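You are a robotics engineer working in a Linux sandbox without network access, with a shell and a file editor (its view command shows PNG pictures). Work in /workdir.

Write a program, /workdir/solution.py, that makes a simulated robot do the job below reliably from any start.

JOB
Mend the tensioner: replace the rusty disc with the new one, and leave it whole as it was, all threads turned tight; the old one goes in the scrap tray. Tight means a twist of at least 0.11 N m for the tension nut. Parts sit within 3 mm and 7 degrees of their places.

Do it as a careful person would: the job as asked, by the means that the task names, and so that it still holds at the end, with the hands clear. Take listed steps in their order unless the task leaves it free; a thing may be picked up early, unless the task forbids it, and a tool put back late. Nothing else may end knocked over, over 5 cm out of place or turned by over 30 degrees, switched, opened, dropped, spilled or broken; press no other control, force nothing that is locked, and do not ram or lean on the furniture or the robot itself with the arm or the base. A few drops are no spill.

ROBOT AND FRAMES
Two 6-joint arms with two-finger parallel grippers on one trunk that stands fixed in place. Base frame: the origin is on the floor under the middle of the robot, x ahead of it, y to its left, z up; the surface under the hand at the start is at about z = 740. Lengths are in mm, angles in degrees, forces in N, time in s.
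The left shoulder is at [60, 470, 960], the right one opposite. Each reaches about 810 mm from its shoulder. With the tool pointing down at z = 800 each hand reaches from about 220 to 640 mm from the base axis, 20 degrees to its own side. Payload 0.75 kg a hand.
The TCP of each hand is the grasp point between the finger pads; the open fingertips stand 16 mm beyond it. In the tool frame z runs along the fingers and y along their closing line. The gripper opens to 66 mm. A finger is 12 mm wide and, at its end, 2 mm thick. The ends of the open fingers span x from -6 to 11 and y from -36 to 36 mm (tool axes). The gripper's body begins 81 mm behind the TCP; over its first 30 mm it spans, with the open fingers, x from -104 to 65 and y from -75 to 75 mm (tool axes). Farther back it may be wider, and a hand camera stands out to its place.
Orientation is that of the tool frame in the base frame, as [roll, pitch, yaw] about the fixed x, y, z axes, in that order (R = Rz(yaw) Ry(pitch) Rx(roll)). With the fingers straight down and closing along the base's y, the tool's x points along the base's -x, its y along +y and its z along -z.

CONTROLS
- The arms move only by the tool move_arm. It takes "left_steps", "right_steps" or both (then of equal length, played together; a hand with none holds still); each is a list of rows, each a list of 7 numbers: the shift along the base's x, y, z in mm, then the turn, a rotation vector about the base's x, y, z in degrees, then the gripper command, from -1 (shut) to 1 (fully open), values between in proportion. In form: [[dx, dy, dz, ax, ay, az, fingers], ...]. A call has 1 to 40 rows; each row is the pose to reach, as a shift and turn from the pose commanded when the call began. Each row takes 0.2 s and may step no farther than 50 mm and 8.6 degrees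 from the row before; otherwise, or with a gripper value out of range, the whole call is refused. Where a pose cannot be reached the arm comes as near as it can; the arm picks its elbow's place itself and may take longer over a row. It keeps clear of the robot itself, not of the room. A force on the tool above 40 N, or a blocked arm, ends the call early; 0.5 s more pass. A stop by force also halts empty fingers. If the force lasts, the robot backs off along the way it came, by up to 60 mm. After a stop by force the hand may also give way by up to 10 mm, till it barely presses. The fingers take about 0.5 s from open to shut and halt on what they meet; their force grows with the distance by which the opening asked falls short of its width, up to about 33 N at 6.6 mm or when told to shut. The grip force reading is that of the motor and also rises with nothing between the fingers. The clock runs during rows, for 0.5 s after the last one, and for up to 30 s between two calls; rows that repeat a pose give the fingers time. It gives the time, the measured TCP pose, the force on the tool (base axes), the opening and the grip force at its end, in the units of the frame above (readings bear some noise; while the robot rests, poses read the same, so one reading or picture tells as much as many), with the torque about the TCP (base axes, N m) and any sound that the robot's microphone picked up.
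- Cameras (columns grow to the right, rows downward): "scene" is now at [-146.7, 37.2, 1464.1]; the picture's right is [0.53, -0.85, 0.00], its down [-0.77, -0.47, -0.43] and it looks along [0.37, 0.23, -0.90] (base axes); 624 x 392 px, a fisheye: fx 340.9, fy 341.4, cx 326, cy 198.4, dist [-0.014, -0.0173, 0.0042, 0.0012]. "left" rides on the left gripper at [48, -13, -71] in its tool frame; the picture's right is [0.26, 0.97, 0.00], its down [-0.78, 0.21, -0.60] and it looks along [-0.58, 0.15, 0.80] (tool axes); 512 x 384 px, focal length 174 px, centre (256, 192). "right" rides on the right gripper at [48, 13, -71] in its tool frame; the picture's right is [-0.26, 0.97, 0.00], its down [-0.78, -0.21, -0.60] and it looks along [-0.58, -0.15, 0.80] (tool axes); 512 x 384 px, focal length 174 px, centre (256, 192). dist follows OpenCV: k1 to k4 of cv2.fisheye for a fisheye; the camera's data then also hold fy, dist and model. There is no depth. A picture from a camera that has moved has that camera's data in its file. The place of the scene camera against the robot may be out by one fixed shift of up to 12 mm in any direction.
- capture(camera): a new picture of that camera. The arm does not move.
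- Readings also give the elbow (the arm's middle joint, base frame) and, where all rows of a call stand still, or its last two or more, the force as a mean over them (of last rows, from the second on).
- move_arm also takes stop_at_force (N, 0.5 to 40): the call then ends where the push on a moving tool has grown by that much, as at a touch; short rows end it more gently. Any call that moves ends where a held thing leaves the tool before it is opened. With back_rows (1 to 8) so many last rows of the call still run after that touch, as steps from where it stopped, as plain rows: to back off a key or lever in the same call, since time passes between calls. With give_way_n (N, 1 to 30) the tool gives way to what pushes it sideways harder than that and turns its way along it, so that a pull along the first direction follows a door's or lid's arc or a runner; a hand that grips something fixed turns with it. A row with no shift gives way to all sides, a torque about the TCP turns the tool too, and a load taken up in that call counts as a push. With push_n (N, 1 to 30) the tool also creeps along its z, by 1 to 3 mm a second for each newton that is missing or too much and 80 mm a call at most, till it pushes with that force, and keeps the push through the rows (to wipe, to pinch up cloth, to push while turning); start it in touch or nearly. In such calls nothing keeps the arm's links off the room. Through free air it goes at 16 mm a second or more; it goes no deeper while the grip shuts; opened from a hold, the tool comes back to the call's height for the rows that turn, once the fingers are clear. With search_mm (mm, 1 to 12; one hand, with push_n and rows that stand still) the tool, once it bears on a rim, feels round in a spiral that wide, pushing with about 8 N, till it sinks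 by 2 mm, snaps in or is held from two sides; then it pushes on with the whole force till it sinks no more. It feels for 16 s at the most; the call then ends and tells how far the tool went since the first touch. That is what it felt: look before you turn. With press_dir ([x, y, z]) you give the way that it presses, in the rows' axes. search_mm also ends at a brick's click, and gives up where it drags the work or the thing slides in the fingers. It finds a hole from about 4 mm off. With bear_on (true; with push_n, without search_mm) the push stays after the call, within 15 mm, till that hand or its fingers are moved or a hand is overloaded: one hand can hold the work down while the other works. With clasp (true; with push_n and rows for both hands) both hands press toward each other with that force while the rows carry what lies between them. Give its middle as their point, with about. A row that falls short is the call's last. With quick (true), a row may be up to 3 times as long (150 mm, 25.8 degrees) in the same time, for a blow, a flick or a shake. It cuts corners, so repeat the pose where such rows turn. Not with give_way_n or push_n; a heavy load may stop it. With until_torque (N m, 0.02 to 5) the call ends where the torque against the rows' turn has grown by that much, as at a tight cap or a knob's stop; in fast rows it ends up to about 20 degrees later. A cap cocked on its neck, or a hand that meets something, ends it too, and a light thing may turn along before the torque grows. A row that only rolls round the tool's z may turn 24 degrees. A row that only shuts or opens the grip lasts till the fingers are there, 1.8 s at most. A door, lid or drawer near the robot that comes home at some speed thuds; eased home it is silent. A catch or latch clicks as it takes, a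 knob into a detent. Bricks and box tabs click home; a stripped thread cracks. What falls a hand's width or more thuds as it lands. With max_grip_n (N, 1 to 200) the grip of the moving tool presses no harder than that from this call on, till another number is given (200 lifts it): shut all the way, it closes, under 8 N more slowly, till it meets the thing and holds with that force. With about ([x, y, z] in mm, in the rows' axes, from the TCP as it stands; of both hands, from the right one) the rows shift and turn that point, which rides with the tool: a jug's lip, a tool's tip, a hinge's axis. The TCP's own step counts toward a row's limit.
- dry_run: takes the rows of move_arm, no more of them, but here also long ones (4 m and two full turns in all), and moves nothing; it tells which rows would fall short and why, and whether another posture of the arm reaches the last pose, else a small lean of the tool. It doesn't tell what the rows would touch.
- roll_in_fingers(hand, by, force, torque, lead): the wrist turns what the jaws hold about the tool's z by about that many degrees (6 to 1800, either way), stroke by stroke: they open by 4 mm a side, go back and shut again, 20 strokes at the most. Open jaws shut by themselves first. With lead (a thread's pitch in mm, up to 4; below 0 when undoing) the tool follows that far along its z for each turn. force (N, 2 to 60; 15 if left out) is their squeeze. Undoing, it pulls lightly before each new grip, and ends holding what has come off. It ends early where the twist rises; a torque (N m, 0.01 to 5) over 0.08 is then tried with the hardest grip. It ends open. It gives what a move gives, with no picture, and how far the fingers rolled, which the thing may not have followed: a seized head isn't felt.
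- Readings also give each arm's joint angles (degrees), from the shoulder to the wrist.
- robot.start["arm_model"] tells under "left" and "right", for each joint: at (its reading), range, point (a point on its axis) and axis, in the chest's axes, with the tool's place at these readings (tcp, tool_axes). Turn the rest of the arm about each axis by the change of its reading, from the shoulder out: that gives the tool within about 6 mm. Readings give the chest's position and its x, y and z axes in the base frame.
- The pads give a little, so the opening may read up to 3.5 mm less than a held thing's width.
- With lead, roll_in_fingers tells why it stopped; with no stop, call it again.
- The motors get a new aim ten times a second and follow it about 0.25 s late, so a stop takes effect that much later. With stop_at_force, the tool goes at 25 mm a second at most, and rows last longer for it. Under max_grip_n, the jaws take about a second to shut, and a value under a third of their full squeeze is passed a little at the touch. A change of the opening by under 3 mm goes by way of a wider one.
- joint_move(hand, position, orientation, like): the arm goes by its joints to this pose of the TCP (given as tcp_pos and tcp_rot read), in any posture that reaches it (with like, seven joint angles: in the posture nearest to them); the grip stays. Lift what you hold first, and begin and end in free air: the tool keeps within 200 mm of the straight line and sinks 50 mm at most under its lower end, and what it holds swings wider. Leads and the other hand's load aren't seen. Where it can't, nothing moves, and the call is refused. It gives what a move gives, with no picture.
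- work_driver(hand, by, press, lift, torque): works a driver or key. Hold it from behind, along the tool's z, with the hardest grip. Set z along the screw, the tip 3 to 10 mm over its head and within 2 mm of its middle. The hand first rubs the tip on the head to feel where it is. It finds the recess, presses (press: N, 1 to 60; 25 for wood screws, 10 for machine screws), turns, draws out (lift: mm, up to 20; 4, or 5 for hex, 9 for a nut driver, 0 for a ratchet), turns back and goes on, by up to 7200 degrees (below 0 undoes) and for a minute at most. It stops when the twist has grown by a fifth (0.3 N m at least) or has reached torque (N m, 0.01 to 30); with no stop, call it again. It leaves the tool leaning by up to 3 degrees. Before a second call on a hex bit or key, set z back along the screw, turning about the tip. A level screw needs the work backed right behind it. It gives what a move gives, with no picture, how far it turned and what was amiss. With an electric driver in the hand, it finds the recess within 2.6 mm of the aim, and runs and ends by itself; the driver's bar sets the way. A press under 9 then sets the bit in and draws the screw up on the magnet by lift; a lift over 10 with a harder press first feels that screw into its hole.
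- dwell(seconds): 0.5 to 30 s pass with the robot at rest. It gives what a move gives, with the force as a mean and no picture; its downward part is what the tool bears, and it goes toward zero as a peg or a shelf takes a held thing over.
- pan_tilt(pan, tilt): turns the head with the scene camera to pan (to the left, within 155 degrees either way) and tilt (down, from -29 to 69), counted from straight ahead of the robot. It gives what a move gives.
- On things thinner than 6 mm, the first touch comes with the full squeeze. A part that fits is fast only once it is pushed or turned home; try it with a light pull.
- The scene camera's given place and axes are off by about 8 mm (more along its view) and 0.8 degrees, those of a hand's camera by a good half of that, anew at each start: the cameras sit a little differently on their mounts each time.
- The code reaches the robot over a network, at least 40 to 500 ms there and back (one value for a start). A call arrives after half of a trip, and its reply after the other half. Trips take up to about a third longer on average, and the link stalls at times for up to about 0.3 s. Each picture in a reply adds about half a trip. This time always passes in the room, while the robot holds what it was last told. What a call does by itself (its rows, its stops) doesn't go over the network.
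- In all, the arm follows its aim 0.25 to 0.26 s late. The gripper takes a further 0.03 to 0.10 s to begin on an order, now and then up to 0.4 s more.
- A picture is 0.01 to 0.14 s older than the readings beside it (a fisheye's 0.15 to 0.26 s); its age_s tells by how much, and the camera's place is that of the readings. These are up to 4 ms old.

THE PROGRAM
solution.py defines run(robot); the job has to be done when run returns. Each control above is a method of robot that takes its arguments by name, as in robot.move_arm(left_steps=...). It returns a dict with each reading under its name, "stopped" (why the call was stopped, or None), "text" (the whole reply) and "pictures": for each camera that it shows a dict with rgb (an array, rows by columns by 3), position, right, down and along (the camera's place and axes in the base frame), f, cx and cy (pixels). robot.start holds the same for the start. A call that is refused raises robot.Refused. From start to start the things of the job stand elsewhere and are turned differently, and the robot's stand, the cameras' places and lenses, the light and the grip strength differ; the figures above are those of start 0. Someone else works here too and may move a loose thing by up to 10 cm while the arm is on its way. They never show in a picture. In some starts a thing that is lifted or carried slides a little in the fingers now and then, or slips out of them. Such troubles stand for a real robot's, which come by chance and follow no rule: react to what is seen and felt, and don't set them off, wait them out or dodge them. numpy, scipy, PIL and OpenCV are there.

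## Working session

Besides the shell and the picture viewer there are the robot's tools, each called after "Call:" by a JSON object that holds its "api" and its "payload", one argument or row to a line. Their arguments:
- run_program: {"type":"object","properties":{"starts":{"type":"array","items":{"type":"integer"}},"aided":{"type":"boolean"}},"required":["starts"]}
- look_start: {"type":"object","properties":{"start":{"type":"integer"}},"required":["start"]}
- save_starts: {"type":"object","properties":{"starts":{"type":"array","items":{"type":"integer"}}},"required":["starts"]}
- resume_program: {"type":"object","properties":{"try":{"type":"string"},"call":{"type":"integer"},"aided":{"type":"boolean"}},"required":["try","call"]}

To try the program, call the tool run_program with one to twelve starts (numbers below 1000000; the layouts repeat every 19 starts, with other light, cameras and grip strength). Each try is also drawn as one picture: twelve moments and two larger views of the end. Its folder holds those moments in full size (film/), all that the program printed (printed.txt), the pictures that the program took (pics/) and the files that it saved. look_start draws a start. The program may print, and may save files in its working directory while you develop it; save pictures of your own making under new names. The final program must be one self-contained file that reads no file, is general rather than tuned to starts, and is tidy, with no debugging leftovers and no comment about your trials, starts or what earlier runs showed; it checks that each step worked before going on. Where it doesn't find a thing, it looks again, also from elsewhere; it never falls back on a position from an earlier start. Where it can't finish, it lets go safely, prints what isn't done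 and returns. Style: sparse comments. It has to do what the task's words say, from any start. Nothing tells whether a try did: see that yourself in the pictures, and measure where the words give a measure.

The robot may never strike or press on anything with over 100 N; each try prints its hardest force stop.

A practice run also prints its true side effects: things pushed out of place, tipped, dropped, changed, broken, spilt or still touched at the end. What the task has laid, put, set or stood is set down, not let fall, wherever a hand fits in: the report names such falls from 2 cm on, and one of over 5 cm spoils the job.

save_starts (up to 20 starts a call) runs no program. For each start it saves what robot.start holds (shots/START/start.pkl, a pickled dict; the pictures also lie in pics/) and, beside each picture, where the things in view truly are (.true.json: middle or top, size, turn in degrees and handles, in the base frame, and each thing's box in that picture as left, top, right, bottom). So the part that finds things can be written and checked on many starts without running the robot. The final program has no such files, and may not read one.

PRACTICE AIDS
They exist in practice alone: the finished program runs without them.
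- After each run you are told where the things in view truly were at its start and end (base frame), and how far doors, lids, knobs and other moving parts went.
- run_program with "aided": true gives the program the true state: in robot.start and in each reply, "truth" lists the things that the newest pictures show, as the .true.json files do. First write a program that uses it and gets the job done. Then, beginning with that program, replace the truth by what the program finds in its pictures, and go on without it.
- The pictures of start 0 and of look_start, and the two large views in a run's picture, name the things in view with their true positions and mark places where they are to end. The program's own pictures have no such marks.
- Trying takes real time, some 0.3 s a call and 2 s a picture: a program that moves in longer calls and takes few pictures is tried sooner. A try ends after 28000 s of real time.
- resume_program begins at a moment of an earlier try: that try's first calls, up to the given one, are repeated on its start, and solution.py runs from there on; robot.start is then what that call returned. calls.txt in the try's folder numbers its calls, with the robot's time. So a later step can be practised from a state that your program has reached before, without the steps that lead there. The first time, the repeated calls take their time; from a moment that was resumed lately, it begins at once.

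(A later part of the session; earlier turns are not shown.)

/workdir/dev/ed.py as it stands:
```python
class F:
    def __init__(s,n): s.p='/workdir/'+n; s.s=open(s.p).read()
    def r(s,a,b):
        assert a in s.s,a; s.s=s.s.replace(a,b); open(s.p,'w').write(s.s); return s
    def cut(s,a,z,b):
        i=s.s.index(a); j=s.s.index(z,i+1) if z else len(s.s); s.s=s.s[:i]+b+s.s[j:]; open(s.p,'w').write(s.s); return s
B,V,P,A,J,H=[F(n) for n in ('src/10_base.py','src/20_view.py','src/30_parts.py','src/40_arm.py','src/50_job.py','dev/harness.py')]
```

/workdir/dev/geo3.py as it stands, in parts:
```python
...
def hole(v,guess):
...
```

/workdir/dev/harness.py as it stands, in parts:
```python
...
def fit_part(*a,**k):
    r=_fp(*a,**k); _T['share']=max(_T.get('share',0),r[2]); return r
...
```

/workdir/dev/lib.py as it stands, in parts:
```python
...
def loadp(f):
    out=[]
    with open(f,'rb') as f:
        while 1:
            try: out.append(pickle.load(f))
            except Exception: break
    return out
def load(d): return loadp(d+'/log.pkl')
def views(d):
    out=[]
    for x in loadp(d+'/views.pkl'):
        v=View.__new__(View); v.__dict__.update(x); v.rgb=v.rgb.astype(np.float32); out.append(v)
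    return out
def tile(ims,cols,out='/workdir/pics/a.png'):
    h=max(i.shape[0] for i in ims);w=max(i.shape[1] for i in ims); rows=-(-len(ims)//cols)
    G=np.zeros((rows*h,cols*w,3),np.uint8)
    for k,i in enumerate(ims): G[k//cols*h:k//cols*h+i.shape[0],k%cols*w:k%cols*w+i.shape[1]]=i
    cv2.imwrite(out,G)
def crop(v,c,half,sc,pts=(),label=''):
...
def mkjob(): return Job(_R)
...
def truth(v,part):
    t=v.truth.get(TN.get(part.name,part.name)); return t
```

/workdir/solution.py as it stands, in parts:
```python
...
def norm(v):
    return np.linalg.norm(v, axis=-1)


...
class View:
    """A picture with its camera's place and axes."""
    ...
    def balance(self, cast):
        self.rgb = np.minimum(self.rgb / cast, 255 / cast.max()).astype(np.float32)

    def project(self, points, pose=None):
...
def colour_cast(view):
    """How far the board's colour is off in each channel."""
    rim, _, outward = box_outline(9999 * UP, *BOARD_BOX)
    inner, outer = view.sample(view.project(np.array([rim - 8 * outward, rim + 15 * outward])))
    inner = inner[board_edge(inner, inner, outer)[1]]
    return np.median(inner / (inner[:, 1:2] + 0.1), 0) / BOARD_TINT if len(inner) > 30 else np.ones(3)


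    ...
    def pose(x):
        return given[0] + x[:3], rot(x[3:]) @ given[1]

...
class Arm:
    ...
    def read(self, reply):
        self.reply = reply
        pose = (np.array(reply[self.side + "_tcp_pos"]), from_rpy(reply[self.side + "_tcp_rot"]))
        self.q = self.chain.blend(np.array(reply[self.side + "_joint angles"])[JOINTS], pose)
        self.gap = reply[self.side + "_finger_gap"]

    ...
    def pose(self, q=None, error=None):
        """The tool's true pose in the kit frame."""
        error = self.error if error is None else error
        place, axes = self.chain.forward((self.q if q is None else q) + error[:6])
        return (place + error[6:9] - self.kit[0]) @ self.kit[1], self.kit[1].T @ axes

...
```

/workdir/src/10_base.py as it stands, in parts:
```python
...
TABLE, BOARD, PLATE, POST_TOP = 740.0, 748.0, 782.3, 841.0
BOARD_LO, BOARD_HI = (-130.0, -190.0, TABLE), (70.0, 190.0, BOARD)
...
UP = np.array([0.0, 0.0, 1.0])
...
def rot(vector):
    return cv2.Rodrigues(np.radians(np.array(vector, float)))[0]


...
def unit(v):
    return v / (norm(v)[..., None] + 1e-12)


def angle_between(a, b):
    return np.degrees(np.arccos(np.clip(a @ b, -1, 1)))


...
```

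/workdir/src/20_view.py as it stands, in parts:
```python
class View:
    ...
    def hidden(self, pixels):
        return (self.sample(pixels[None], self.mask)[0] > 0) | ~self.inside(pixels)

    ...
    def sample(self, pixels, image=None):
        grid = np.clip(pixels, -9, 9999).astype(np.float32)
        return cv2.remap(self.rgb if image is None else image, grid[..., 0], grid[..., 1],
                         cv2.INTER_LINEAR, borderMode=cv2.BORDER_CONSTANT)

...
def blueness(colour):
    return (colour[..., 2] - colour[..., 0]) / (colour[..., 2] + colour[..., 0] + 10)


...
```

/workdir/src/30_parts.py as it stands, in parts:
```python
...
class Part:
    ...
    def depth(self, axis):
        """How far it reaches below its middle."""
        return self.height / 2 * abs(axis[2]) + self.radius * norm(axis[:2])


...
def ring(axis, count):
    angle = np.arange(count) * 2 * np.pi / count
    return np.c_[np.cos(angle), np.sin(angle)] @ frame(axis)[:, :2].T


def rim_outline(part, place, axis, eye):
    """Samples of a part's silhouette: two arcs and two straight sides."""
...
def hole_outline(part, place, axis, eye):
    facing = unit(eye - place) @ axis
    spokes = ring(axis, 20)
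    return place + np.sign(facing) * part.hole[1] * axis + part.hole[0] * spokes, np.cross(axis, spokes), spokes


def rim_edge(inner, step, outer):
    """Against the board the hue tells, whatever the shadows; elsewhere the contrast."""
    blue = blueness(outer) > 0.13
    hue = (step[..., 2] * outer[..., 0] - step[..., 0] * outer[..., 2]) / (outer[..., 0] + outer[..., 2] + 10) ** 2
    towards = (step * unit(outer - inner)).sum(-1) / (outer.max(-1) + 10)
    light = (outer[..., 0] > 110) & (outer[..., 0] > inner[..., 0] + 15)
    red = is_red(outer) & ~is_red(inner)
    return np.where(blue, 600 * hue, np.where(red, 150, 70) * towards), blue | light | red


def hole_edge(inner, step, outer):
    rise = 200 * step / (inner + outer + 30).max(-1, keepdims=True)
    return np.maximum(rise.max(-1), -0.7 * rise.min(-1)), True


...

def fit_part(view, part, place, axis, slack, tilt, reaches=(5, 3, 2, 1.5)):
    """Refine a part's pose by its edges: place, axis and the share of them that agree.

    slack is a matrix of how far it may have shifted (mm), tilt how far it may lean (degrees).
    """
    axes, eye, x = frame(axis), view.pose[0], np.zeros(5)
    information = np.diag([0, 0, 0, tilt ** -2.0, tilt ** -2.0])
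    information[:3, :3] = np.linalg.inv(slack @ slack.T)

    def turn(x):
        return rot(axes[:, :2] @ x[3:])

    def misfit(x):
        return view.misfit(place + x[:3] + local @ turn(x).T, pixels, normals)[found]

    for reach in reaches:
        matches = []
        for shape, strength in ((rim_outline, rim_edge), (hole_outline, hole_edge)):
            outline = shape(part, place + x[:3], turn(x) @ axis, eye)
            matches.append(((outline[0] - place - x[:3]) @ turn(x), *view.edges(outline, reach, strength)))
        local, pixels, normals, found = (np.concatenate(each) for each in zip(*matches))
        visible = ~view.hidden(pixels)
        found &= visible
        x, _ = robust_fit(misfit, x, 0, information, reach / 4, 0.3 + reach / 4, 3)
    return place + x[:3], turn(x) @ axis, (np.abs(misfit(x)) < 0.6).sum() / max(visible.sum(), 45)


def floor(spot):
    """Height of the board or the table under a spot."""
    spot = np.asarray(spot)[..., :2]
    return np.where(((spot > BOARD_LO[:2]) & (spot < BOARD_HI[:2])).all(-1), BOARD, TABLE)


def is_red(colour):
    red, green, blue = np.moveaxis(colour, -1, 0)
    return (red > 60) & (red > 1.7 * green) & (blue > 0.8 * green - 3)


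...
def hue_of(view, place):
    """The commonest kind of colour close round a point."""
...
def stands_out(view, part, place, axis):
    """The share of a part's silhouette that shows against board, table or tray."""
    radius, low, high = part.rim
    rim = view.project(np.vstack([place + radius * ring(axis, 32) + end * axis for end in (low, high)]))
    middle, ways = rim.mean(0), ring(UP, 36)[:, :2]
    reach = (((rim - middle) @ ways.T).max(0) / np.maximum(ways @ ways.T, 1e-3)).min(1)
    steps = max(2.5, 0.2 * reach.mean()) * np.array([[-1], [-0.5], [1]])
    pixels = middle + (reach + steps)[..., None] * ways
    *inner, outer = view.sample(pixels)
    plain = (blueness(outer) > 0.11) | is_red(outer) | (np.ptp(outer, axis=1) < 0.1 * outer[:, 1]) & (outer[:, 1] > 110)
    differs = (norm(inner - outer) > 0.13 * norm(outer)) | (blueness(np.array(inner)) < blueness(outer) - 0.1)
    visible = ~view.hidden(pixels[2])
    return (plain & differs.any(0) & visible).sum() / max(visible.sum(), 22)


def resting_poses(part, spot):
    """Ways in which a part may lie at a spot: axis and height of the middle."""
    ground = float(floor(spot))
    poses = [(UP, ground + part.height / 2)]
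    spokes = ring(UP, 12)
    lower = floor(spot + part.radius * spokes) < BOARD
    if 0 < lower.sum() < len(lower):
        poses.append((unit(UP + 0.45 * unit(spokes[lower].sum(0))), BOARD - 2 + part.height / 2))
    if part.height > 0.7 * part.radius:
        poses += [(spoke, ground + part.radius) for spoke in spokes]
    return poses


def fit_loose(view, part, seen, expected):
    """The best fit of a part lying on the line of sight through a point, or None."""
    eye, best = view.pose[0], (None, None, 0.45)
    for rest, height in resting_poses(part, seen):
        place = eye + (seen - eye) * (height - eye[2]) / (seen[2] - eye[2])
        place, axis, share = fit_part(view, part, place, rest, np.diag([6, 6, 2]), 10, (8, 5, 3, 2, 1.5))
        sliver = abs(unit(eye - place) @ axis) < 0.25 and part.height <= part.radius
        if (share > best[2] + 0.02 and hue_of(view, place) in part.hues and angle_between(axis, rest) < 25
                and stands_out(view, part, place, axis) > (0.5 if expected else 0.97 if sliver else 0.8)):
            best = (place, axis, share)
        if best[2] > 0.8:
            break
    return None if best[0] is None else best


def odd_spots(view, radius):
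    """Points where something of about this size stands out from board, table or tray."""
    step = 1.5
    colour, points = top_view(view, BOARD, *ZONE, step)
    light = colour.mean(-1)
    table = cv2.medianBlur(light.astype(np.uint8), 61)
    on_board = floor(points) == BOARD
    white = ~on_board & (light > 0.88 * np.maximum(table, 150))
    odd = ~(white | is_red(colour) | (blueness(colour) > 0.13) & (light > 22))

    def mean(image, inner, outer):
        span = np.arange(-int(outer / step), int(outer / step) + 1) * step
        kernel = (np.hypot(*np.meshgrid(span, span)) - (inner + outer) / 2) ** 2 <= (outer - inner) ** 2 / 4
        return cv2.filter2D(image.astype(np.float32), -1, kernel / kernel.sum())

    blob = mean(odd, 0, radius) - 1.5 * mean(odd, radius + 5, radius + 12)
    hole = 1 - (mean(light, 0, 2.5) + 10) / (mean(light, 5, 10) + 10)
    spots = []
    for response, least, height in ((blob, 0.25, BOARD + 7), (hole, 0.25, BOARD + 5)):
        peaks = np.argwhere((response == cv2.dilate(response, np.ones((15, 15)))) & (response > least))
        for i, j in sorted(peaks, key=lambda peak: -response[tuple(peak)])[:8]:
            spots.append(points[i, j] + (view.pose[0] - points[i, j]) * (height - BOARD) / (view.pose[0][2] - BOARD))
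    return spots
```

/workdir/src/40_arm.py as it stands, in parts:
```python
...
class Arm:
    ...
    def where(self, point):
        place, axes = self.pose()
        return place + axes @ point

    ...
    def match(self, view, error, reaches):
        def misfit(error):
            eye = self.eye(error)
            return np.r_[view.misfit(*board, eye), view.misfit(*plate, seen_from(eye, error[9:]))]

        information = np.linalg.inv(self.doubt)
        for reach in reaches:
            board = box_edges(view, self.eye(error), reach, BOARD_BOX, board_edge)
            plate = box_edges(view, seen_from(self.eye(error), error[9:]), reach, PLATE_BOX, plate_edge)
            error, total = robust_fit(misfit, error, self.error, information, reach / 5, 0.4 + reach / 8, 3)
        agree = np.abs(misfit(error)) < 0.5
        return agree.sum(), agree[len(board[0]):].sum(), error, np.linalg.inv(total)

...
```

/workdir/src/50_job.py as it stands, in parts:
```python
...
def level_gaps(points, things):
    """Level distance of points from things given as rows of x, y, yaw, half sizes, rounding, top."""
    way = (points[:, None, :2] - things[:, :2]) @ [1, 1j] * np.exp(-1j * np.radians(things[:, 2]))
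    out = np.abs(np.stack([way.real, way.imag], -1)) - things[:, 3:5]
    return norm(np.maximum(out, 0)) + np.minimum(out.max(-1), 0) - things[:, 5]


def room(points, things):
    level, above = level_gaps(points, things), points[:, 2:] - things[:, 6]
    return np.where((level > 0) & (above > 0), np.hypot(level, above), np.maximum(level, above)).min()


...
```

```bash
cd /workdir && cp solution.py dev/final_022.py && cat > dev/edge.py <<'X'
exec(open('/workdir/dev/lib.py').read())
import os
sets={'021_start7':(7,140,143,183),'021_start8':(132,135,178),'021_start15':(125,129,131,134,166,187,220),'020_start2':(131,135)}
def get():
    if os.path.exists('/workdir/dev/edge.pkl'): 
        out=[]
        for d,x in pickle.load(open('/workdir/dev/edge.pkl','rb')):
            v=View.__new__(View); v.__dict__.update(x); out.append((d,v))
        return out
    out=[]
    for d,ns in sets.items():
        for v in views('/workdir/runs/'+d):
            if v.n in ns:
                if not hasattr(v,'mask'):
                    v.mask=np.zeros(v.rgb.shape[:2],np.uint8); v.balance(colour_cast(v))
                out.append((d,v))
    pickle.dump([(d,v.__dict__) for d,v in out],open('/workdir/dev/edge.pkl','wb'))
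    return out
job=mkjob(); part=job.disc
if __name__=='__main__':
    ims=[]
    for d,v in get():
        t=truth(v,part); c=v.project(t[0]); r=174*22/norm(t[0]-v.pose[0])
        half=int(r*1.7); print(d,v.n,t,v.pose[0])
        ims.append(cv2.resize(crop(v,c,half,300/(2*half+1),label=f'{d[-7:]} {v.n}'),(300,300)))
    tile(ims,4)
X
python3 dev/edge.py
```

```text
021_start7 7 (array([ 80.,  57., 750.]), -163.0, 19) [ -35.9  -186.61 1022.02]
021_start7 140 (array([ 80.,  57., 750.]), -163.0, 19) [ -40.53  168.61 1018.05]
021_start7 143 (array([ 80.,  57., 750.]), -163.0, 19) [ 39.82  85.66 855.29]
021_start7 183 (array([ 80.,  57., 750.]), -163.0, 19) [ 32.13  54.35 858.22]
021_start8 132 (array([ 67., 196., 751.]), 41.0, 23) [ -32.99  188.63 1027.25]
021_start8 135 (array([ 67., 196., 751.]), 41.0, 23) [ 48.3  277.29 845.29]
021_start8 178 (array([ 67., 196., 751.]), 41.0, 23) [ 61.53 276.95 849.73]
021_start15 125 (array([131.,  85., 745.]), -30.0, 0) [ 71.74  94.05 875.34]
021_start15 129 (array([131.,  85., 745.]), -30.0, 0) [-78.28  46.42 998.86]
021_start15 131 (array([131.,  85., 745.]), -30.0, 0) [-110.04  105.27  998.39]
021_start15 134 (array([131.,  85., 745.]), -30.0, 0) [119.13 132.71 859.51]
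021_start15 166 (array([131.,  85., 745.]), -30.0, 0) [-76.59  47.58 997.32]
021_start15 187 (array([131.,  85., 745.]), -30.0, 0) [118.54 132.01 859.11]
021_start15 220 (array([131.,  85., 745.]), -30.0, 0) [121.24 134.42 860.74]
020_start2 131 (array([ 80.,  86., 750.]), -169.0, 20) [ -46.68  158.06 1020.31]
020_start2 135 (array([ 80.,  86., 750.]), -169.0, 20) [147.95 155.39 866.49]
```

View /workdir/pics/a.png

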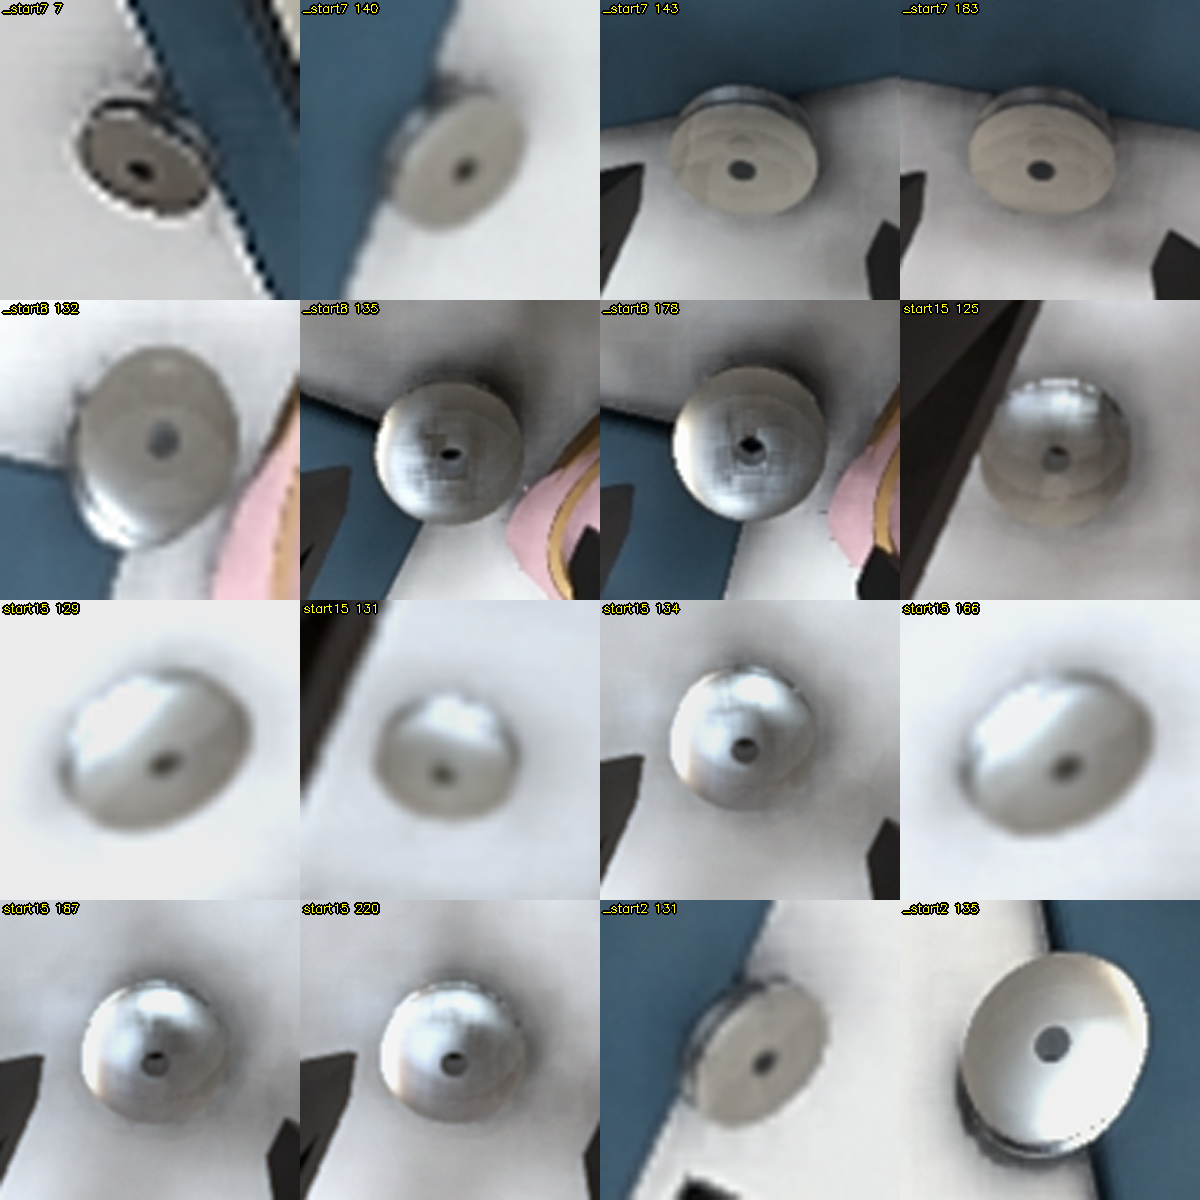

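```bash
cd /workdir && cat > dev/mkset.py <<'X'
exec(open('/workdir/dev/lib.py').read())
job=mkjob(); rng=np.random.default_rng(0)
out=open('/workdir/dev/set.pkl','wb'); n=0; cnt={}
for d in sorted(sum([glob.glob('/workdir/runs/'+a+'_start*') for a in sys.argv[1:]],[])):
    per={}
    for x in loadp(d+'/views.pkl'):
        v=View.__new__(View); v.__dict__.update(x)
        if not hasattr(v,'mask'): continue
        names=[]
        for p in job.parts:
            t=truth(v,p)
            if t is None or (v.held and v.held[0]==p.name) or t[0][2]>765: continue
            pts=t[0]+(p.radius+1)*ring(UP,8)
            if v.hidden(v.project(pts)).sum()>2 or unit(v.pose[0]-t[0])[2]<0.62 or norm(v.pose[0]-t[0])>340: continue
            rays=np.vstack([pts+s*(v.pose[0]-pts) for s in np.arange(0.05,0.7,0.03)])
            b=v.block
            if room(rays,np.array([(*b,0,0,18,851),(*b,40,55,0,768),(*b,30,45,0,785)]))<1: continue
            off=np.ptp(np.r_[floor(pts),BOARD])>0
            near=norm(v.pose[0]-t[0])<150
            key=(p.name,off,near); per[key]=per.get(key,0)+1
            if per[key]>(10 if off else 3) and rng.random()>0.05: continue
            names.append(p.name); cnt[key]=cnt.get(key,0)+1
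        if names: pickle.dump((d[14:],names,x),out); n+=1
print(n,cnt)
X
python3 dev/mkset.py 021; cat > dev/tset.py <<'X'
exec(open('/workdir/dev/lib.py').read())
import time
job=mkjob(); rng=np.random.default_rng(0); P={p.name:p for p in job.parts}
only=sys.argv[1] if len(sys.argv)>1 else ''
res={}; t0=time.time(); bad=[]; ims=[]
for d,names,x in loadp('/workdir/dev/set.pkl'):
    v=View.__new__(View); v.__dict__.update(x); v.rgb=v.rgb.astype(np.float32)
    for nme in names:
        p=P[nme]; t=truth(v,p); jit=np.r_[rng.normal(0,2.5,2),0]
        off=np.ptp(np.r_[floor(t[0]+(p.radius+1)*ring(UP,8)),BOARD])>0; near=norm(v.pose[0]-t[0])<150
        if only=='off' and not off: continue
        f=fit_loose(v,p,t[0]+jit,True)
        e=None if f is None else (norm((f[0]-t[0])[:2]),abs(f[0][2]-t[0][2]),abs(angle_between(f[1],UP)-t[2]),f[2],stands_out(v,p,*f[:2]))
        res.setdefault((nme,off,near),[]).append(e)
        if e is None or e[0]>(2.5 if near else 5) or e[2]>12:
            bad.append((d,v.n,nme,off,near,e and np.round(e,2)))
            c=v.project(t[0]); half=int(174*22/norm(t[0]-v.pose[0])*1.7)
            pts=[] if f is None else [(v.project(rim_outline(p,f[0],f[1],v.pose[0])[0]),(0,0,255)),(v.project(hole_outline(p,f[0],f[1],v.pose[0])[0]),(0,255,0))]
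            ims.append(cv2.resize(crop(v,c,half,200/(2*half+1),pts,label=f'{d[-7:]} {v.n}'),(200,200)))
for k,r in sorted(res.items()):
    g=np.array([e for e in r if e]); print(k,len(g),'/',len(r),*( ('med',np.median(g,0),'max',g.max(0)[:3],'min',g.min(0)[3:]) if len(g) else ()))
for b in bad[:30]: print(*b)
print(len(bad),'bad',time.time()-t0)
if ims: tile(ims[:30],6)
X
python3 dev/tset.py
```

```text
317 {('new disc', np.True_, np.False_): 40, ('tension nut', np.False_, np.True_): 36, ('tension nut', np.False_, np.False_): 44, ('tension spring', np.False_, np.True_): 33, ('tension spring', np.False_, np.False_): 32, ('spring cup', np.False_, np.True_): 33, ('spring cup', np.False_, np.False_): 33, ('rusty disc', np.False_, np.True_): 17, ('new disc', np.True_, np.True_): 26, ('new disc', np.False_, np.True_): 29, ('rusty disc', np.False_, np.False_): 32, ('new disc', np.False_, np.False_): 22, ('rusty disc', np.True_, np.True_): 1, ('rusty disc', np.True_, np.False_): 2}
('new disc', np.False_, np.False_) 22 / 22 med [1.13 0.67 1.14 0.91 1.  ] max [2.48 2.07 5.16] min [0.76 1.  ]
('new disc', np.False_, np.True_) 27 / 29 med [0.54 0.35 0.55 0.96 1.  ] max [2.23 1.82 1.33] min [0.74 0.89]
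('new disc', np.True_, np.False_) 39 / 40 med [1.66 1.05 0.78 0.81 0.93] max [ 7.57  5.89 16.83] min [0.53 0.6 ]
('new disc', np.True_, np.True_) 9 / 26 med [0.55 0.61 1.35 0.66 0.64] max [1.69 1.24 1.98] min [0.51 0.56]
('rusty disc', np.False_, np.False_) 32 / 32 med [2.26 1.97 2.84 0.79 1.  ] max [ 8.18  5.51 12.65] min [0.47 0.81]
('rusty disc', np.False_, np.True_) 16 / 17 med [0.84 0.79 0.87 0.81 1.  ] max [3.74 4.3  5.5 ] min [0.57 0.94]
('rusty disc', np.True_, np.False_) 2 / 2 med [3.76 2.21 1.95 0.82 1.  ] max [4.25 3.09 3.27] min [0.75 1.  ]
('rusty disc', np.True_, np.True_) 1 / 1 med [2.14 1.86 1.92 0.69 1.  ] max [2.14 1.86 1.92] min [0.69 1.  ]
('spring cup', np.False_, np.False_) 31 / 33 med [1.83 1.46 4.35 0.78 1.  ] max [ 4.54  7.26 80.23] min [0.51 0.94]
('spring cup', np.False_, np.True_) 32 / 33 med [0.6  0.59 2.1  0.93 1.  ] max [3.03 2.98 5.91] min [0.74 1.  ]
('tension nut', np.False_, np.False_) 43 / 44 med [0.89 0.68 0.87 0.89 1.  ] max [ 2.68  1.6  11.97] min [0.73 1.  ]
('tension nut', np.False_, np.True_) 35 / 36 med [0.64 0.43 0.74 0.9  1.  ] max [1.95 1.81 6.32] min [0.57 1.  ]
('tension spring', np.False_, np.False_) 31 / 32 med [1.32 0.63 3.38 0.81 1.  ] max [ 6.1   1.86 94.33] min [0.56 0.68]
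('tension spring', np.False_, np.True_) 32 / 33 med [0.88 0.48 1.45 0.84 1.  ] max [1.91 2.43 5.91] min [0.57 0.97]
021_start0 117 spring cup False False [ 1.77  1.54 12.58  0.9   1.  ]
021_start0 124 spring cup False False [ 1.86  1.62 12.59  0.9   1.  ]
021_start0 142 new disc True True None
021_start0 326 rusty disc False True None
021_start1 120 rusty disc False True [2.68 3.86 3.7  0.61 1.  ]
021_start1 123 spring cup False False None
021_start1 128 new disc False True None
021_start13 246 tension nut False True None
021_start13 385 rusty disc False False [5.76 2.37 3.48 0.88 1.  ]
021_start15 82 new disc True False None
021_start15 125 spring cup False True [3.03 2.98 0.89 0.74 1.  ]
021_start15 134 new disc True True None
021_start15 144 rusty disc False False [8.18 4.39 8.73 0.54 0.86]
021_start15 187 new disc True True None
021_start15 220 new disc True True None
021_start15 256 rusty disc False False [8.11 4.28 9.32 0.53 0.92]
021_start15 273 new disc True True None
021_start15 306 new disc True True None
021_start15 341 new disc True True None
021_start15 376 new disc True True None
021_start17 207 new disc True False [ 0.46  0.08 15.13  0.69  0.92]
021_start18 7 new disc True False [ 1.66  2.22 16.83  0.59  0.97]
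021_start18 104 spring cup False False [ 2.59  1.34 14.92  0.86  1.  ]
021_start18 110 spring cup False False [ 2.64  1.73 13.96  0.89  1.  ]
021_start18 179 rusty disc False False [ 6.69  5.26 12.65  0.47  0.84]
021_start28 168 rusty disc False True [3.74 4.3  5.5  0.57 0.94]
021_start3 92 tension nut False False None
021_start3 148 tension spring False True None
021_start3 195 new disc False True None
021_start5 146 tension spring False False None
50 bad 12.779016256332397
```

```bash
cd /workdir && cp -r src src_021 && cat > /tmp/e.py <<'X'
exec(open('/workdir/dev/ed.py').read())
P.cut('def rim_edge','def hole_edge','''def rim_edge(inner, step, outer):
    """Against the board the hue tells, whatever the shadows; elsewhere how sharp a change is."""
    blue = blueness(outer) > 0.13
    hue = (step[..., 2] * outer[..., 0] - step[..., 0] * outer[..., 2]) / (outer[..., 0] + outer[..., 2] + 10) ** 2
    towards = (step * unit(outer - inner)).sum(-1) / (outer.max(-1) + 10)
    sharp = norm(step - 0.12 * (outer - inner)) / (outer.max(-1) + 10)
    light = outer[..., 0] > 70
    red = is_red(outer) & ~is_red(inner)
    return np.where(blue, 600 * hue, np.where(red, 150 * towards, 110 * sharp)), blue | light | red


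''')
P.cut('def resting_poses','def odd_spots','''def resting_poses(part, spot):
    """Ways in which a part may lie at a spot, the likeliest first: axis and height of the middle."""
    ground = float(floor(spot))
    poses = [(UP, ground + part.height / 2)]
    beyond = np.r_[spot[:2] - BOARD_HI[:2], BOARD_LO[:2] - spot[:2]]
    if -6 < beyond.max() < part.radius + 3:
        tilts = np.radians(np.arange(32, 13, -1))
        overhangs = ((BOARD - TABLE) / np.sin(tilts) - part.radius + 1) * np.cos(tilts) + part.height / 2 * np.sin(tilts)
        tilt = np.interp(beyond.max(), overhangs, tilts)
        axis = np.cos(tilt) * UP + np.sin(tilt) * rot(90 * beyond.argmax() * UP)[:, 0]
        poses.insert(int(beyond.max() < 0), (axis, TABLE + part.depth(axis)))
    if part.height > 0.7 * part.radius:
        poses += [(spoke, ground + part.radius) for spoke in ring(UP, 12)]
    return poses


def by_hole(view, part, place, axis):
    """The place nearby that puts the part's hole on the most distinct dark spot, and how distinct that is."""
    shifts = np.array([(x, y, 0) for x in np.arange(-10, 10.1, 0.8) for y in np.arange(-10, 10.1, 0.8)])
    outline, _, spokes = hole_outline(part, place, axis, view.pose[0])
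    inner, outer = (view.sample(view.project(shifts[:, None] + outline + share * part.hole[0] * spokes)).mean(-1) + 10
                    for share in (-0.5, 0.6))
    darkness = 1 - inner.mean(1) / np.percentile(outer, 15, axis=1)
    return place + shifts[darkness.argmax()], darkness.max()


def fit_loose(view, part, seen, expected):
    """The best fit of a part lying on the line of sight through a point, or None."""
    eye, best = view.pose[0], (None, None, 0.45)
    for rest, height in resting_poses(part, seen):
        guess = eye + (seen - eye) * (height - eye[2]) / (seen[2] - eye[2])
        centred, darkness = by_hole(view, part, guess, rest)
        for start, reaches in [(centred, (3, 2, 1.5))] * int(darkness > 0.15) + [(guess, (8, 5, 3, 2, 1.5))]:
            place, axis, share = fit_part(view, part, start, rest, np.diag([6, 6, 1.5]), 5, reaches)
            sliver = abs(unit(eye - place) @ axis) < 0.25 and part.height <= part.radius
            if (share > best[2] + 0.02 and hue_of(view, place) in part.hues and angle_between(axis, rest) < 20
                    and stands_out(view, part, place, axis) > (0.5 if expected else 0.97 if sliver else 0.8)):
                best = (place, axis, share)
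            if best[2] > 0.8:
                return best
    return None if best[0] is None else best


''')
X
python3 /tmp/e.py && python3 dev/tset.py
```

```text
('new disc', np.False_, np.False_) 22 / 22 med [1.06 0.53 1.02 0.91 1.  ] max [2.55 1.68 3.29] min [0.74 1.  ]
('new disc', np.False_, np.True_) 28 / 29 med [0.55 0.36 0.54 0.96 1.  ] max [2.2  1.76 1.35] min [0.74 0.89]
('new disc', np.True_, np.False_) 40 / 40 med [1.28 0.8  0.68 0.85 0.93] max [2.32 1.6  3.68] min [0.65 0.6 ]
('new disc', np.True_, np.True_) 18 / 26 med [1.37 0.37 1.16 0.76 0.68] max [2.74 1.02 2.07] min [0.57 0.56]
('rusty disc', np.False_, np.False_) 32 / 32 med [2.92 2.72 2.65 0.79 1.  ] max [7.61 4.62 6.59] min [0.53 0.67]
('rusty disc', np.False_, np.True_) 17 / 17 med [0.94 0.59 0.47 0.83 1.  ] max [4.29 3.7  2.92] min [0.61 0.94]
('rusty disc', np.True_, np.False_) 2 / 2 med [4.23 2.67 2.57 0.79 1.  ] max [4.57 3.47 3.44] min [0.75 1.  ]
('rusty disc', np.True_, np.True_) 1 / 1 med [2.43 2.44 2.5  0.66 1.  ] max [2.43 2.44 2.5 ] min [0.66 1.  ]
('spring cup', np.False_, np.False_) 33 / 33 med [1.46 1.19 2.18 0.71 1.  ] max [ 5.32  7.26 90.33] min [0.54 0.81]
('spring cup', np.False_, np.True_) 33 / 33 med [0.64 0.52 1.74 0.92 1.  ] max [2.5  2.24 5.79] min [0.67 1.  ]
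('tension nut', np.False_, np.False_) 44 / 44 med [0.78 0.59 0.79 0.87 1.  ] max [2.05 1.2  3.62] min [0.73 1.  ]
('tension nut', np.False_, np.True_) 36 / 36 med [0.59 0.36 0.66 0.9  1.  ] max [1.92 1.68 2.62] min [0.6 1. ]
('tension spring', np.False_, np.False_) 31 / 32 med [1.15 0.44 2.63 0.79 1.  ] max [ 5.46  1.36 93.65] min [0.52 0.91]
('tension spring', np.False_, np.True_) 33 / 33 med [0.82 0.48 1.22 0.82 1.  ] max [1.74 2.03 4.99] min [0.54 0.97]
021_start0 326 rusty disc False True [4.29 2.33 1.05 0.61 1.  ]
021_start1 123 spring cup False False [5.32 1.72 3.16 0.81 1.  ]
021_start1 128 new disc False True None
021_start13 385 rusty disc False False [6.55 3.03 3.3  0.86 1.  ]
021_start15 134 new disc True True [2.63 0.02 1.67 0.76 0.92]
021_start15 144 rusty disc False False [6.67 4.14 0.76 0.58 0.86]
021_start15 256 rusty disc False False [6.82 4.24 2.05 0.57 0.92]
021_start15 306 new disc True True [2.74 0.69 1.17 0.73 0.83]
021_start15 357 spring cup False False [ 2.91  6.74 90.33  0.59  0.81]
021_start18 179 rusty disc False False [7.61 4.56 6.59 0.53 0.67]
021_start5 146 tension spring False False None
021_start7 143 new disc True True None
021_start7 183 new disc True True None
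021_start7 225 new disc True True None
021_start7 266 new disc True True [2.68 1.02 1.   0.72 0.61]
021_start8 132 spring cup False False [ 2.26  7.26 83.61  0.77  0.96]
021_start8 135 new disc True True None
021_start8 139 tension spring False False [ 5.46  0.08 93.65  0.73  0.91]
021_start8 178 new disc True True None
021_start8 208 tension spring False False [ 2.07  0.45 92.82  0.6   1.  ]
021_start8 215 new disc True True None
021_start8 252 new disc True True None
021_start8 289 new disc True True None
021_start8 295 tension spring False False [ 4.16  0.17 87.09  0.6   1.  ]
24 bad 20.29300880432129
```

View /workdir/pics/a.png

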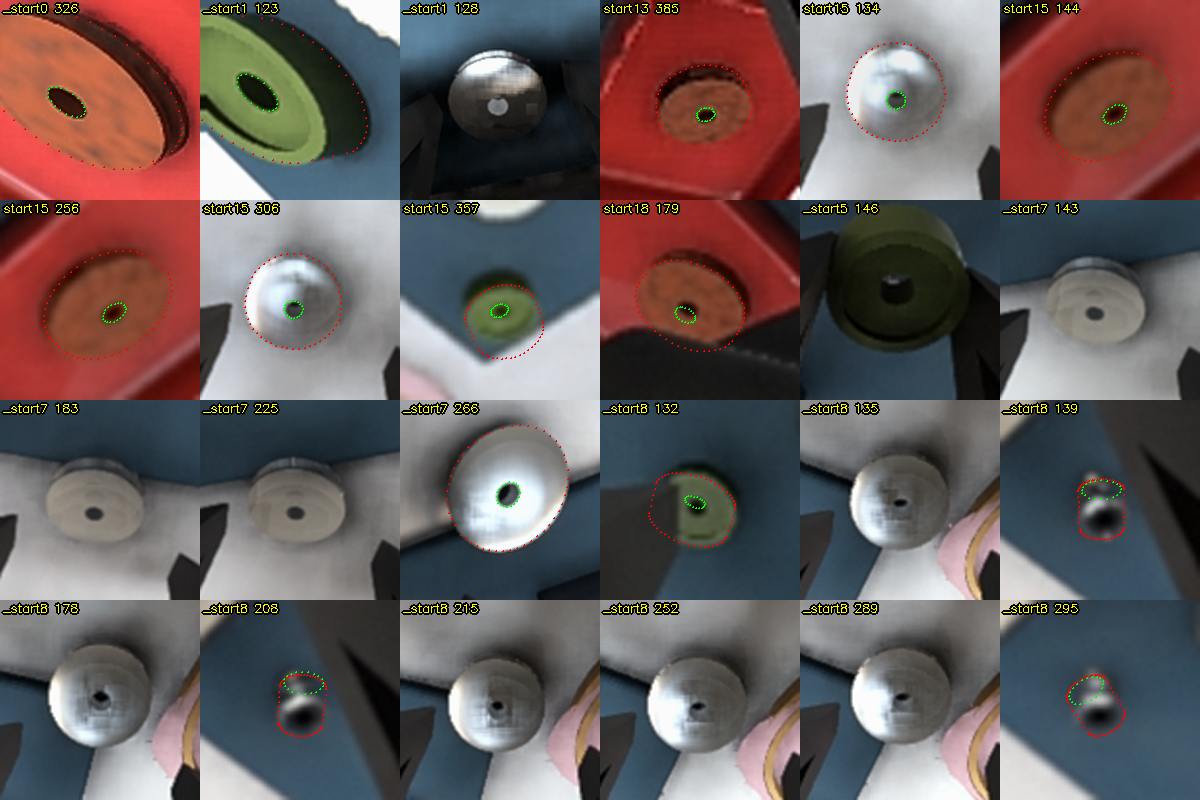

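```bash
cd /workdir && cat > /tmp/t.py <<'X'
exec(open('/workdir/dev/lib.py').read())
job=mkjob(); P={p.name:p for p in job.parts}
want={('021_start1',128):'new disc',('021_start7',143):'new disc',('021_start7',183):'new disc',('021_start8',135):'new disc',('021_start8',178):'new disc',('021_start8',215):'new disc',('021_start8',139):'tension spring',('021_start8',208):'tension spring',('021_start8',295):'tension spring',('021_start8',132):'spring cup',('021_start15',357):'spring cup'}
for d,names,x in loadp('/workdir/dev/set.pkl'):
    v=View.__new__(View); v.__dict__.update(x)
    if (d,v.n) not in want: continue
    v.rgb=v.rgb.astype(np.float32); p=P[want[d,v.n]]; t=truth(v,p); eye=v.pose[0]; seen=t[0]
    for rest,h in resting_poses(p,seen)[:1]:
        guess = eye + (seen - eye) * (h - eye[2]) / (seen[2] - eye[2])
        c,dk=by_hole(v,p,guess,rest)
        for s,r in ((c,(3,2,1.5)),(guess,(8,5,3,2,1.5))):
            pl,ax,sh=fit_part(v,p,s,rest,np.diag([6,6,1.5]),5,r)
            print(d,v.n,p.name,'dark %.2f'%dk,'err',pl-t[0],'tilt %.0f/%.0f'%(angle_between(ax,UP),t[2]),'share %.2f'%sh,hue_of(v,pl),'so %.2f'%stands_out(v,p,pl,ax), v.sample(v.project(pl + 6.5 * ring(unit(v.pose[0] - pl), 36))[None])[0].mean(0))
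X
python3 /tmp/t.py
```

```text
021_start1 128 new disc dark -0.02 err [-9.86  2.7  -0.12] tilt 5/0 share 0.24 grey so 0.69 [45.85 44.78 44.06]
021_start1 128 new disc dark -0.02 err [1.65 0.58 0.96] tilt 1/0 share 0.83 grey so 0.97 [83.9  80.83 77.72]
021_start15 357 spring cup dark 0.44 err [-0.04  1.7  -0.81] tilt 3/0 share 0.49 green so 0.94 [82.14 96.71 55.09]
021_start15 357 spring cup dark 0.44 err [ 3.57  6.95 -0.39] tilt 3/0 share 0.50 green so 0.86 [ 94.92 112.22  65.76]
021_start7 143 new disc dark 0.59 err [ 0.5  -1.14  1.27] tilt 19/19 share 0.61 grey so 0.47 [123.63 120.76 113.36]
021_start7 143 new disc dark 0.59 err [ 0.42 -1.06  1.35] tilt 19/19 share 0.64 grey so 0.47 [123.11 120.26 112.91]
021_start7 183 new disc dark 0.62 err [ 0.85 -1.06  0.19] tilt 19/19 share 0.71 grey so 0.42 [125.84 119.95 112.17]
021_start7 183 new disc dark 0.62 err [ 0.83 -1.06  0.23] tilt 19/19 share 0.72 grey so 0.42 [125.83 119.94 112.15]
021_start8 132 spring cup dark 0.65 err [-1.23 -1.44 -0.54] tilt 3/0 share 0.60 green so 1.00 [79.81 88.18 65.2 ]
021_start8 132 spring cup dark 0.65 err [-1.24 -1.47 -0.54] tilt 3/0 share 0.60 green so 1.00 [79.71 88.07 65.11]
021_start8 135 new disc dark 0.27 err [-2.16  2.28  0.12] tilt 23/23 share 0.34 grey so 0.60 [90.28 91.93 92.06]
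021_start8 135 new disc dark 0.27 err [ 0.22 -0.95  0.33] tilt 22/23 share 0.63 grey so 0.42 [90.02 90.83 90.12]
021_start8 139 tension spring dark 0.52 err [1.96 3.21 0.07] tilt 1/0 share 0.69 grey so 0.96 [50.79 52.55 54.86]
021_start8 139 tension spring dark 0.52 err [1.85 3.   0.32] tilt 1/0 share 0.66 grey so 0.96 [50.69 52.44 54.75]
021_start8 178 new disc dark 0.61 err [-0.2   1.56  0.76] tilt 23/23 share 0.63 grey so 0.50 [102.74 106.49 110.07]
021_start8 178 new disc dark 0.61 err [-0.14  1.25  0.46] tilt 23/23 share 0.60 grey so 0.50 [102.89 106.65 110.25]
021_start8 208 tension spring dark 0.52 err [ 2.14  2.32 -0.1 ] tilt 2/0 share 0.49 grey so 1.00 [58.43 61.39 64.63]
021_start8 208 tension spring dark 0.52 err [1.84 2.16 0.2 ] tilt 2/0 share 0.48 grey so 1.00 [58.16 61.1  64.34]
021_start8 215 new disc dark 0.28 err [-0.7   1.    1.15] tilt 26/23 share 0.22 grey so 0.60 [104.58 107.45 109.27]
021_start8 215 new disc dark 0.28 err [-0.16 -2.64 -0.27] tilt 24/23 share 0.70 grey so 0.49 [109.17 112.59 114.54]
021_start8 295 tension spring dark 0.48 err [ 2.05  2.35 -0.12] tilt 3/0 share 0.51 grey so 1.00 [67.5  71.12 76.1 ]
021_start8 295 tension spring dark 0.48 err [2.09 2.11 0.08] tilt 3/0 share 0.55 grey so 1.00 [67.28 70.91 75.87]
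```

```bash
cd /workdir && cat > /tmp/e.py <<'X'
exec(open('/workdir/dev/ed.py').read())
P.cut('def fit_loose','def odd_spots','''def fit_loose(view, part, seen, expected):
    """The best fit of a part lying on the line of sight through a point, or None."""
    eye, best = view.pose[0], (None, None, 0.45)
    for rest, height in resting_poses(part, seen):
        guess = eye + (seen - eye) * (height - eye[2]) / (seen[2] - eye[2])
        starts = [(guess, 8)]
        if rest[2] > 0.5:
            centred, darkness = by_hole(view, part, guess, rest)
            starts = [(centred, 5)] * int(darkness > 0.15) + starts + [(guess, 14)] * expected
        for start, widest in starts:
            place, axis, share = fit_part(view, part, start, rest, np.diag([6, 6, 1.5]), 5, widest)
            share -= 0.12 * (rest[2] < 0.5)
            sliver = abs(unit(eye - place) @ axis) < 0.25 and part.height <= part.radius
            if (share > best[2] + 0.02 and hue_of(view, place) in part.hues and angle_between(axis, rest) < 20
                    and stands_out(view, part, place, axis) > (1 - share if expected else 0.97 if sliver else 0.8)):
                best = (place, axis, share)
            if best[2] > 0.8:
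                return best
    return None if best[0] is None else best


''')
P.r('slack, tilt, reaches=(5, 3, 2, 1.5)):','slack, tilt, widest=5):')
P.r('''tilt how far it may lean (degrees).
''','''tilt how far it may lean (degrees),
    widest how far off its edges are sought (pixels).
''')
P.r('''    for reach in reaches:
        matches = []''','''    for reach in [reach for reach in (14, 8, 5, 3, 2, 1.5) if reach <= widest]:
        matches = []''')
P.r("(np.ptp(outer, axis=1) < 0.1 * outer[:, 1]) & (outer[:, 1] > 110)","(np.ptp(outer, axis=1) < 0.12 * outer[:, 1]) & (outer[:, 1] > 80)")
X
python3 /tmp/e.py && python3 dev/tset.py; cat > dev/tneg.py <<'X'
# false accepts where a part is expected but is not
exec(open('/workdir/dev/lib.py').read())
job=mkjob(); rng=np.random.default_rng(1); n=0; ims=[]
for d,names,x in loadp('/workdir/dev/set.pkl'):
    v=View.__new__(View); v.__dict__.update(x); v.rgb=v.rgb.astype(np.float32)
    k=0
    for _ in range(60):
        p=[job.disc,job.disc,job.nut,job.spring][rng.integers(4)]
        s=np.r_[rng.uniform(-150,130),rng.uniform(-220,220),0]; s[2]=floor(s)+p.height/2
        if any(t is not None and norm(t[0][:2]-s[:2])<(75 if k_=='tensioner block' else 40) for k_,t in v.truth.items()): continue
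        pts=s+22*ring(UP,8)
        if v.hidden(v.project(pts)).any() or unit(v.pose[0]-s)[2]<0.7 or norm(v.pose[0]-s)>300: continue
        b=v.block; rays=np.vstack([pts+q*(v.pose[0]-pts) for q in np.arange(0.05,0.7,0.03)])
        if room(rays,np.array([(*b,0,0,18,851),(*b,40,55,0,768),(*b,30,45,0,785)]))<3: continue
        f=fit_loose(v,p,s,True); n+=1; k+=1
        if f:
            print(d,v.n,p.name,s,f[1],'%.2f %.2f'%(f[2],stands_out(v,p,*f[:2])))
            c=v.project(f[0]); half=int(174*22/norm(s-v.pose[0])*1.7)
            pts=[(v.project(rim_outline(p,f[0],f[1],v.pose[0])[0]),(0,0,255)),(v.project(hole_outline(p,f[0],f[1],v.pose[0])[0]),(0,255,0))]
            ims.append(cv2.resize(crop(v,c,half,150/(2*half+1),pts,label=f'{d[-7:]} {v.n}'),(150,150)))
        if k>=2: break
print(len(ims),'of',n)
if ims: tile(ims[:32],8)
X
time python3 dev/tneg.py | tail -40
```

```text
('new disc', np.False_, np.False_) 22 / 22 med [1.07 0.53 1.03 0.91 1.  ] max [2.54 1.65 4.  ] min [0.74 1.  ]
('new disc', np.False_, np.True_) 29 / 29 med [0.58 0.37 0.57 0.96 1.  ] max [2.2  1.77 1.37] min [0.74 0.91]
('new disc', np.True_, np.False_) 40 / 40 med [1.31 0.78 0.68 0.85 0.94] max [2.29 1.61 3.84] min [0.61 0.61]
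('new disc', np.True_, np.True_) 26 / 26 med [1.45 0.5  1.1  0.74 0.79] max [2.79 1.37 2.05] min [0.57 0.51]
('rusty disc', np.False_, np.False_) 32 / 32 med [2.94 2.72 3.03 0.78 1.  ] max [8.27 4.86 7.81] min [0.51 0.67]
('rusty disc', np.False_, np.True_) 17 / 17 med [0.97 0.75 0.53 0.71 1.  ] max [3.05 3.73 3.36] min [0.59 0.94]
('rusty disc', np.True_, np.False_) 2 / 2 med [4.23 2.67 2.41 0.81 1.  ] max [4.5  3.41 3.52] min [0.78 1.  ]
('rusty disc', np.True_, np.True_) 1 / 1 med [2.33 2.24 2.21 0.64 1.  ] max [2.33 2.24 2.21] min [0.64 1.  ]
('spring cup', np.False_, np.False_) 33 / 33 med [1.46 0.9  2.59 0.7  1.  ] max [ 5.23  7.26 83.61] min [0.5  0.94]
('spring cup', np.False_, np.True_) 33 / 33 med [0.62 0.57 1.75 0.92 1.  ] max [2.59 2.36 5.22] min [0.65 1.  ]
('tension nut', np.False_, np.False_) 44 / 44 med [0.77 0.6  0.76 0.9  1.  ] max [2.1  1.17 3.6 ] min [0.7 1. ]
('tension nut', np.False_, np.True_) 36 / 36 med [0.61 0.39 0.68 0.89 1.  ] max [1.94 1.74 2.68] min [0.64 1.  ]
('tension spring', np.False_, np.False_) 31 / 32 med [1.07 0.45 2.27 0.8  1.  ] max [ 3.6   1.27 92.82] min [0.48 0.96]
('tension spring', np.False_, np.True_) 33 / 33 med [0.85 0.53 1.32 0.82 1.  ] max [1.72 2.01 7.99] min [0.55 0.89]
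021_start0 326 rusty disc False True [3.05 1.44 0.4  0.68 1.  ]
021_start1 120 rusty disc False True [2.62 3.73 3.36 0.6  1.  ]
021_start1 123 spring cup False False [5.23 1.67 2.93 0.79 1.  ]
021_start13 385 rusty disc False False [6.61 3.05 3.14 0.86 1.  ]
021_start15 125 spring cup False True [2.59 2.36 0.49 0.65 1.  ]
021_start15 134 new disc True True [2.65 0.03 1.62 0.76 0.92]
021_start15 144 rusty disc False False [8.27 4.36 7.28 0.51 0.86]
021_start15 256 rusty disc False False [8.16 4.57 7.81 0.54 0.92]
021_start15 306 new disc True True [2.79 0.79 1.18 0.74 0.86]
021_start18 179 rusty disc False False [7.61 4.56 6.59 0.53 0.67]
021_start28 168 rusty disc False True [2.91 3.16 3.17 0.59 0.94]
021_start5 146 tension spring False False None
021_start7 266 new disc True True [2.7  1.04 0.95 0.74 0.78]
021_start8 128 rusty disc False True [2.5  3.68 2.83 0.69 0.94]
021_start8 132 spring cup False False [ 2.26  7.26 83.61  0.65  0.96]
021_start8 208 tension spring False False [ 2.07  0.45 92.82  0.48  1.  ]
021_start8 215 new disc True True [2.65 0.29 0.59 0.7  0.6 ]
17 bad 12.39826774597168
021_start28 163 tension spring [  53.01 -183.93  757.  ] [-0.02 -0.99  0.15] 0.53 0.83
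1 of 493
real	0m31.017s
user	0m31.066s
sys	0m0.152s
```

```bash
cd /workdir && cat > dev/tsearch.py <<'X'
# search anywhere: hits and false hits
exec(open('/workdir/dev/lib.py').read())
job=mkjob(); ims=[]; res={}; nv=0
half_=int(sys.argv[1])
for i,(d,names,x) in enumerate(loadp('/workdir/dev/set.pkl')):
    v=View.__new__(View); v.__dict__.update(x); v.rgb=v.rgb.astype(np.float32)
    if v.pose[0][2]<950 or i%2!=half_: continue
    nv+=1; b=v.block; blk=np.array([(*b,0,0,18,851),(*b,40,55,0,768),(*b,30,45,0,785)])
    for p in (job.disc,job.nut,job.spring):
        t=truth(v,p); hit=False
        oth=np.array([(*b,40,55,0,768)]+[(*truth(v,q)[0][:2],0,0,0,q.radius+1,760) for q in job.parts if q is not p and truth(v,q) is not None])
        for s in odd_spots(v,p.radius):
            rays=np.vstack([s+q*(v.pose[0]-s) for q in np.arange(0.05,0.7,0.03)])
            if unit(v.pose[0]-s)[2]<=0.55 or level_gaps(s[None],oth).min()<=0 or room(rays,blk)<=3: continue
            f=fit_loose(v,p,s,False)
            if not f: continue
            if t is not None and norm(f[0]-t[0])<10: hit=True; continue
            print(d,v.n,p.name,f[0],f[1],'%.2f %.2f'%(f[2],stands_out(v,p,*f[:2])))
            c=v.project(f[0]); half=int(174*22/norm(s-v.pose[0])*1.7)
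            pts=[(v.project(rim_outline(p,f[0],f[1],v.pose[0])[0]),(0,0,255)),(v.project(hole_outline(p,f[0],f[1],v.pose[0])[0]),(0,255,0))]
            ims.append(cv2.resize(crop(v,c,half,150/(2*half+1),pts,label=f'{d[-7:]} {v.n} {p.name[-4:]}'),(150,150)))
        if p.name in names: res.setdefault((p.name,bool(np.ptp(np.r_[floor(t[0]+(p.radius+1)*ring(UP,8)),BOARD])>0)),[]).append(hit)
print(nv,'views',len(ims),'false',{k:(sum(r),len(r)) for k,r in res.items()})
if ims: tile(ims[:24],8,'/workdir/pics/a%d.png'%half_)
X
export OMP_NUM_THREADS=1 OPENBLAS_NUM_THREADS=1; time (python3 dev/tsearch.py 0 | tail -20 & python3 dev/tsearch.py 1 | tail -20; wait)
```

```text
021_start15 150 tension spring [-47.48 159.91 757.45] [0.02 0.04 1.  ] 0.49 0.89
33 views 1 false {('tension nut', False): (12, 12), ('new disc', False): (4, 4), ('new disc', True): (2, 3), ('tension spring', False): (4, 4)}
021_start8 295 new disc [ 72.28 203.54 744.78] [-0.01  0.23  0.97] 0.50 0.83
39 views 1 false {('new disc', True): (8, 13), ('new disc', False): (6, 6), ('tension nut', False): (8, 8), ('tension spring', False): (6, 6)}
real	1m44.691s
user	3m16.445s
sys	0m1.327s
```

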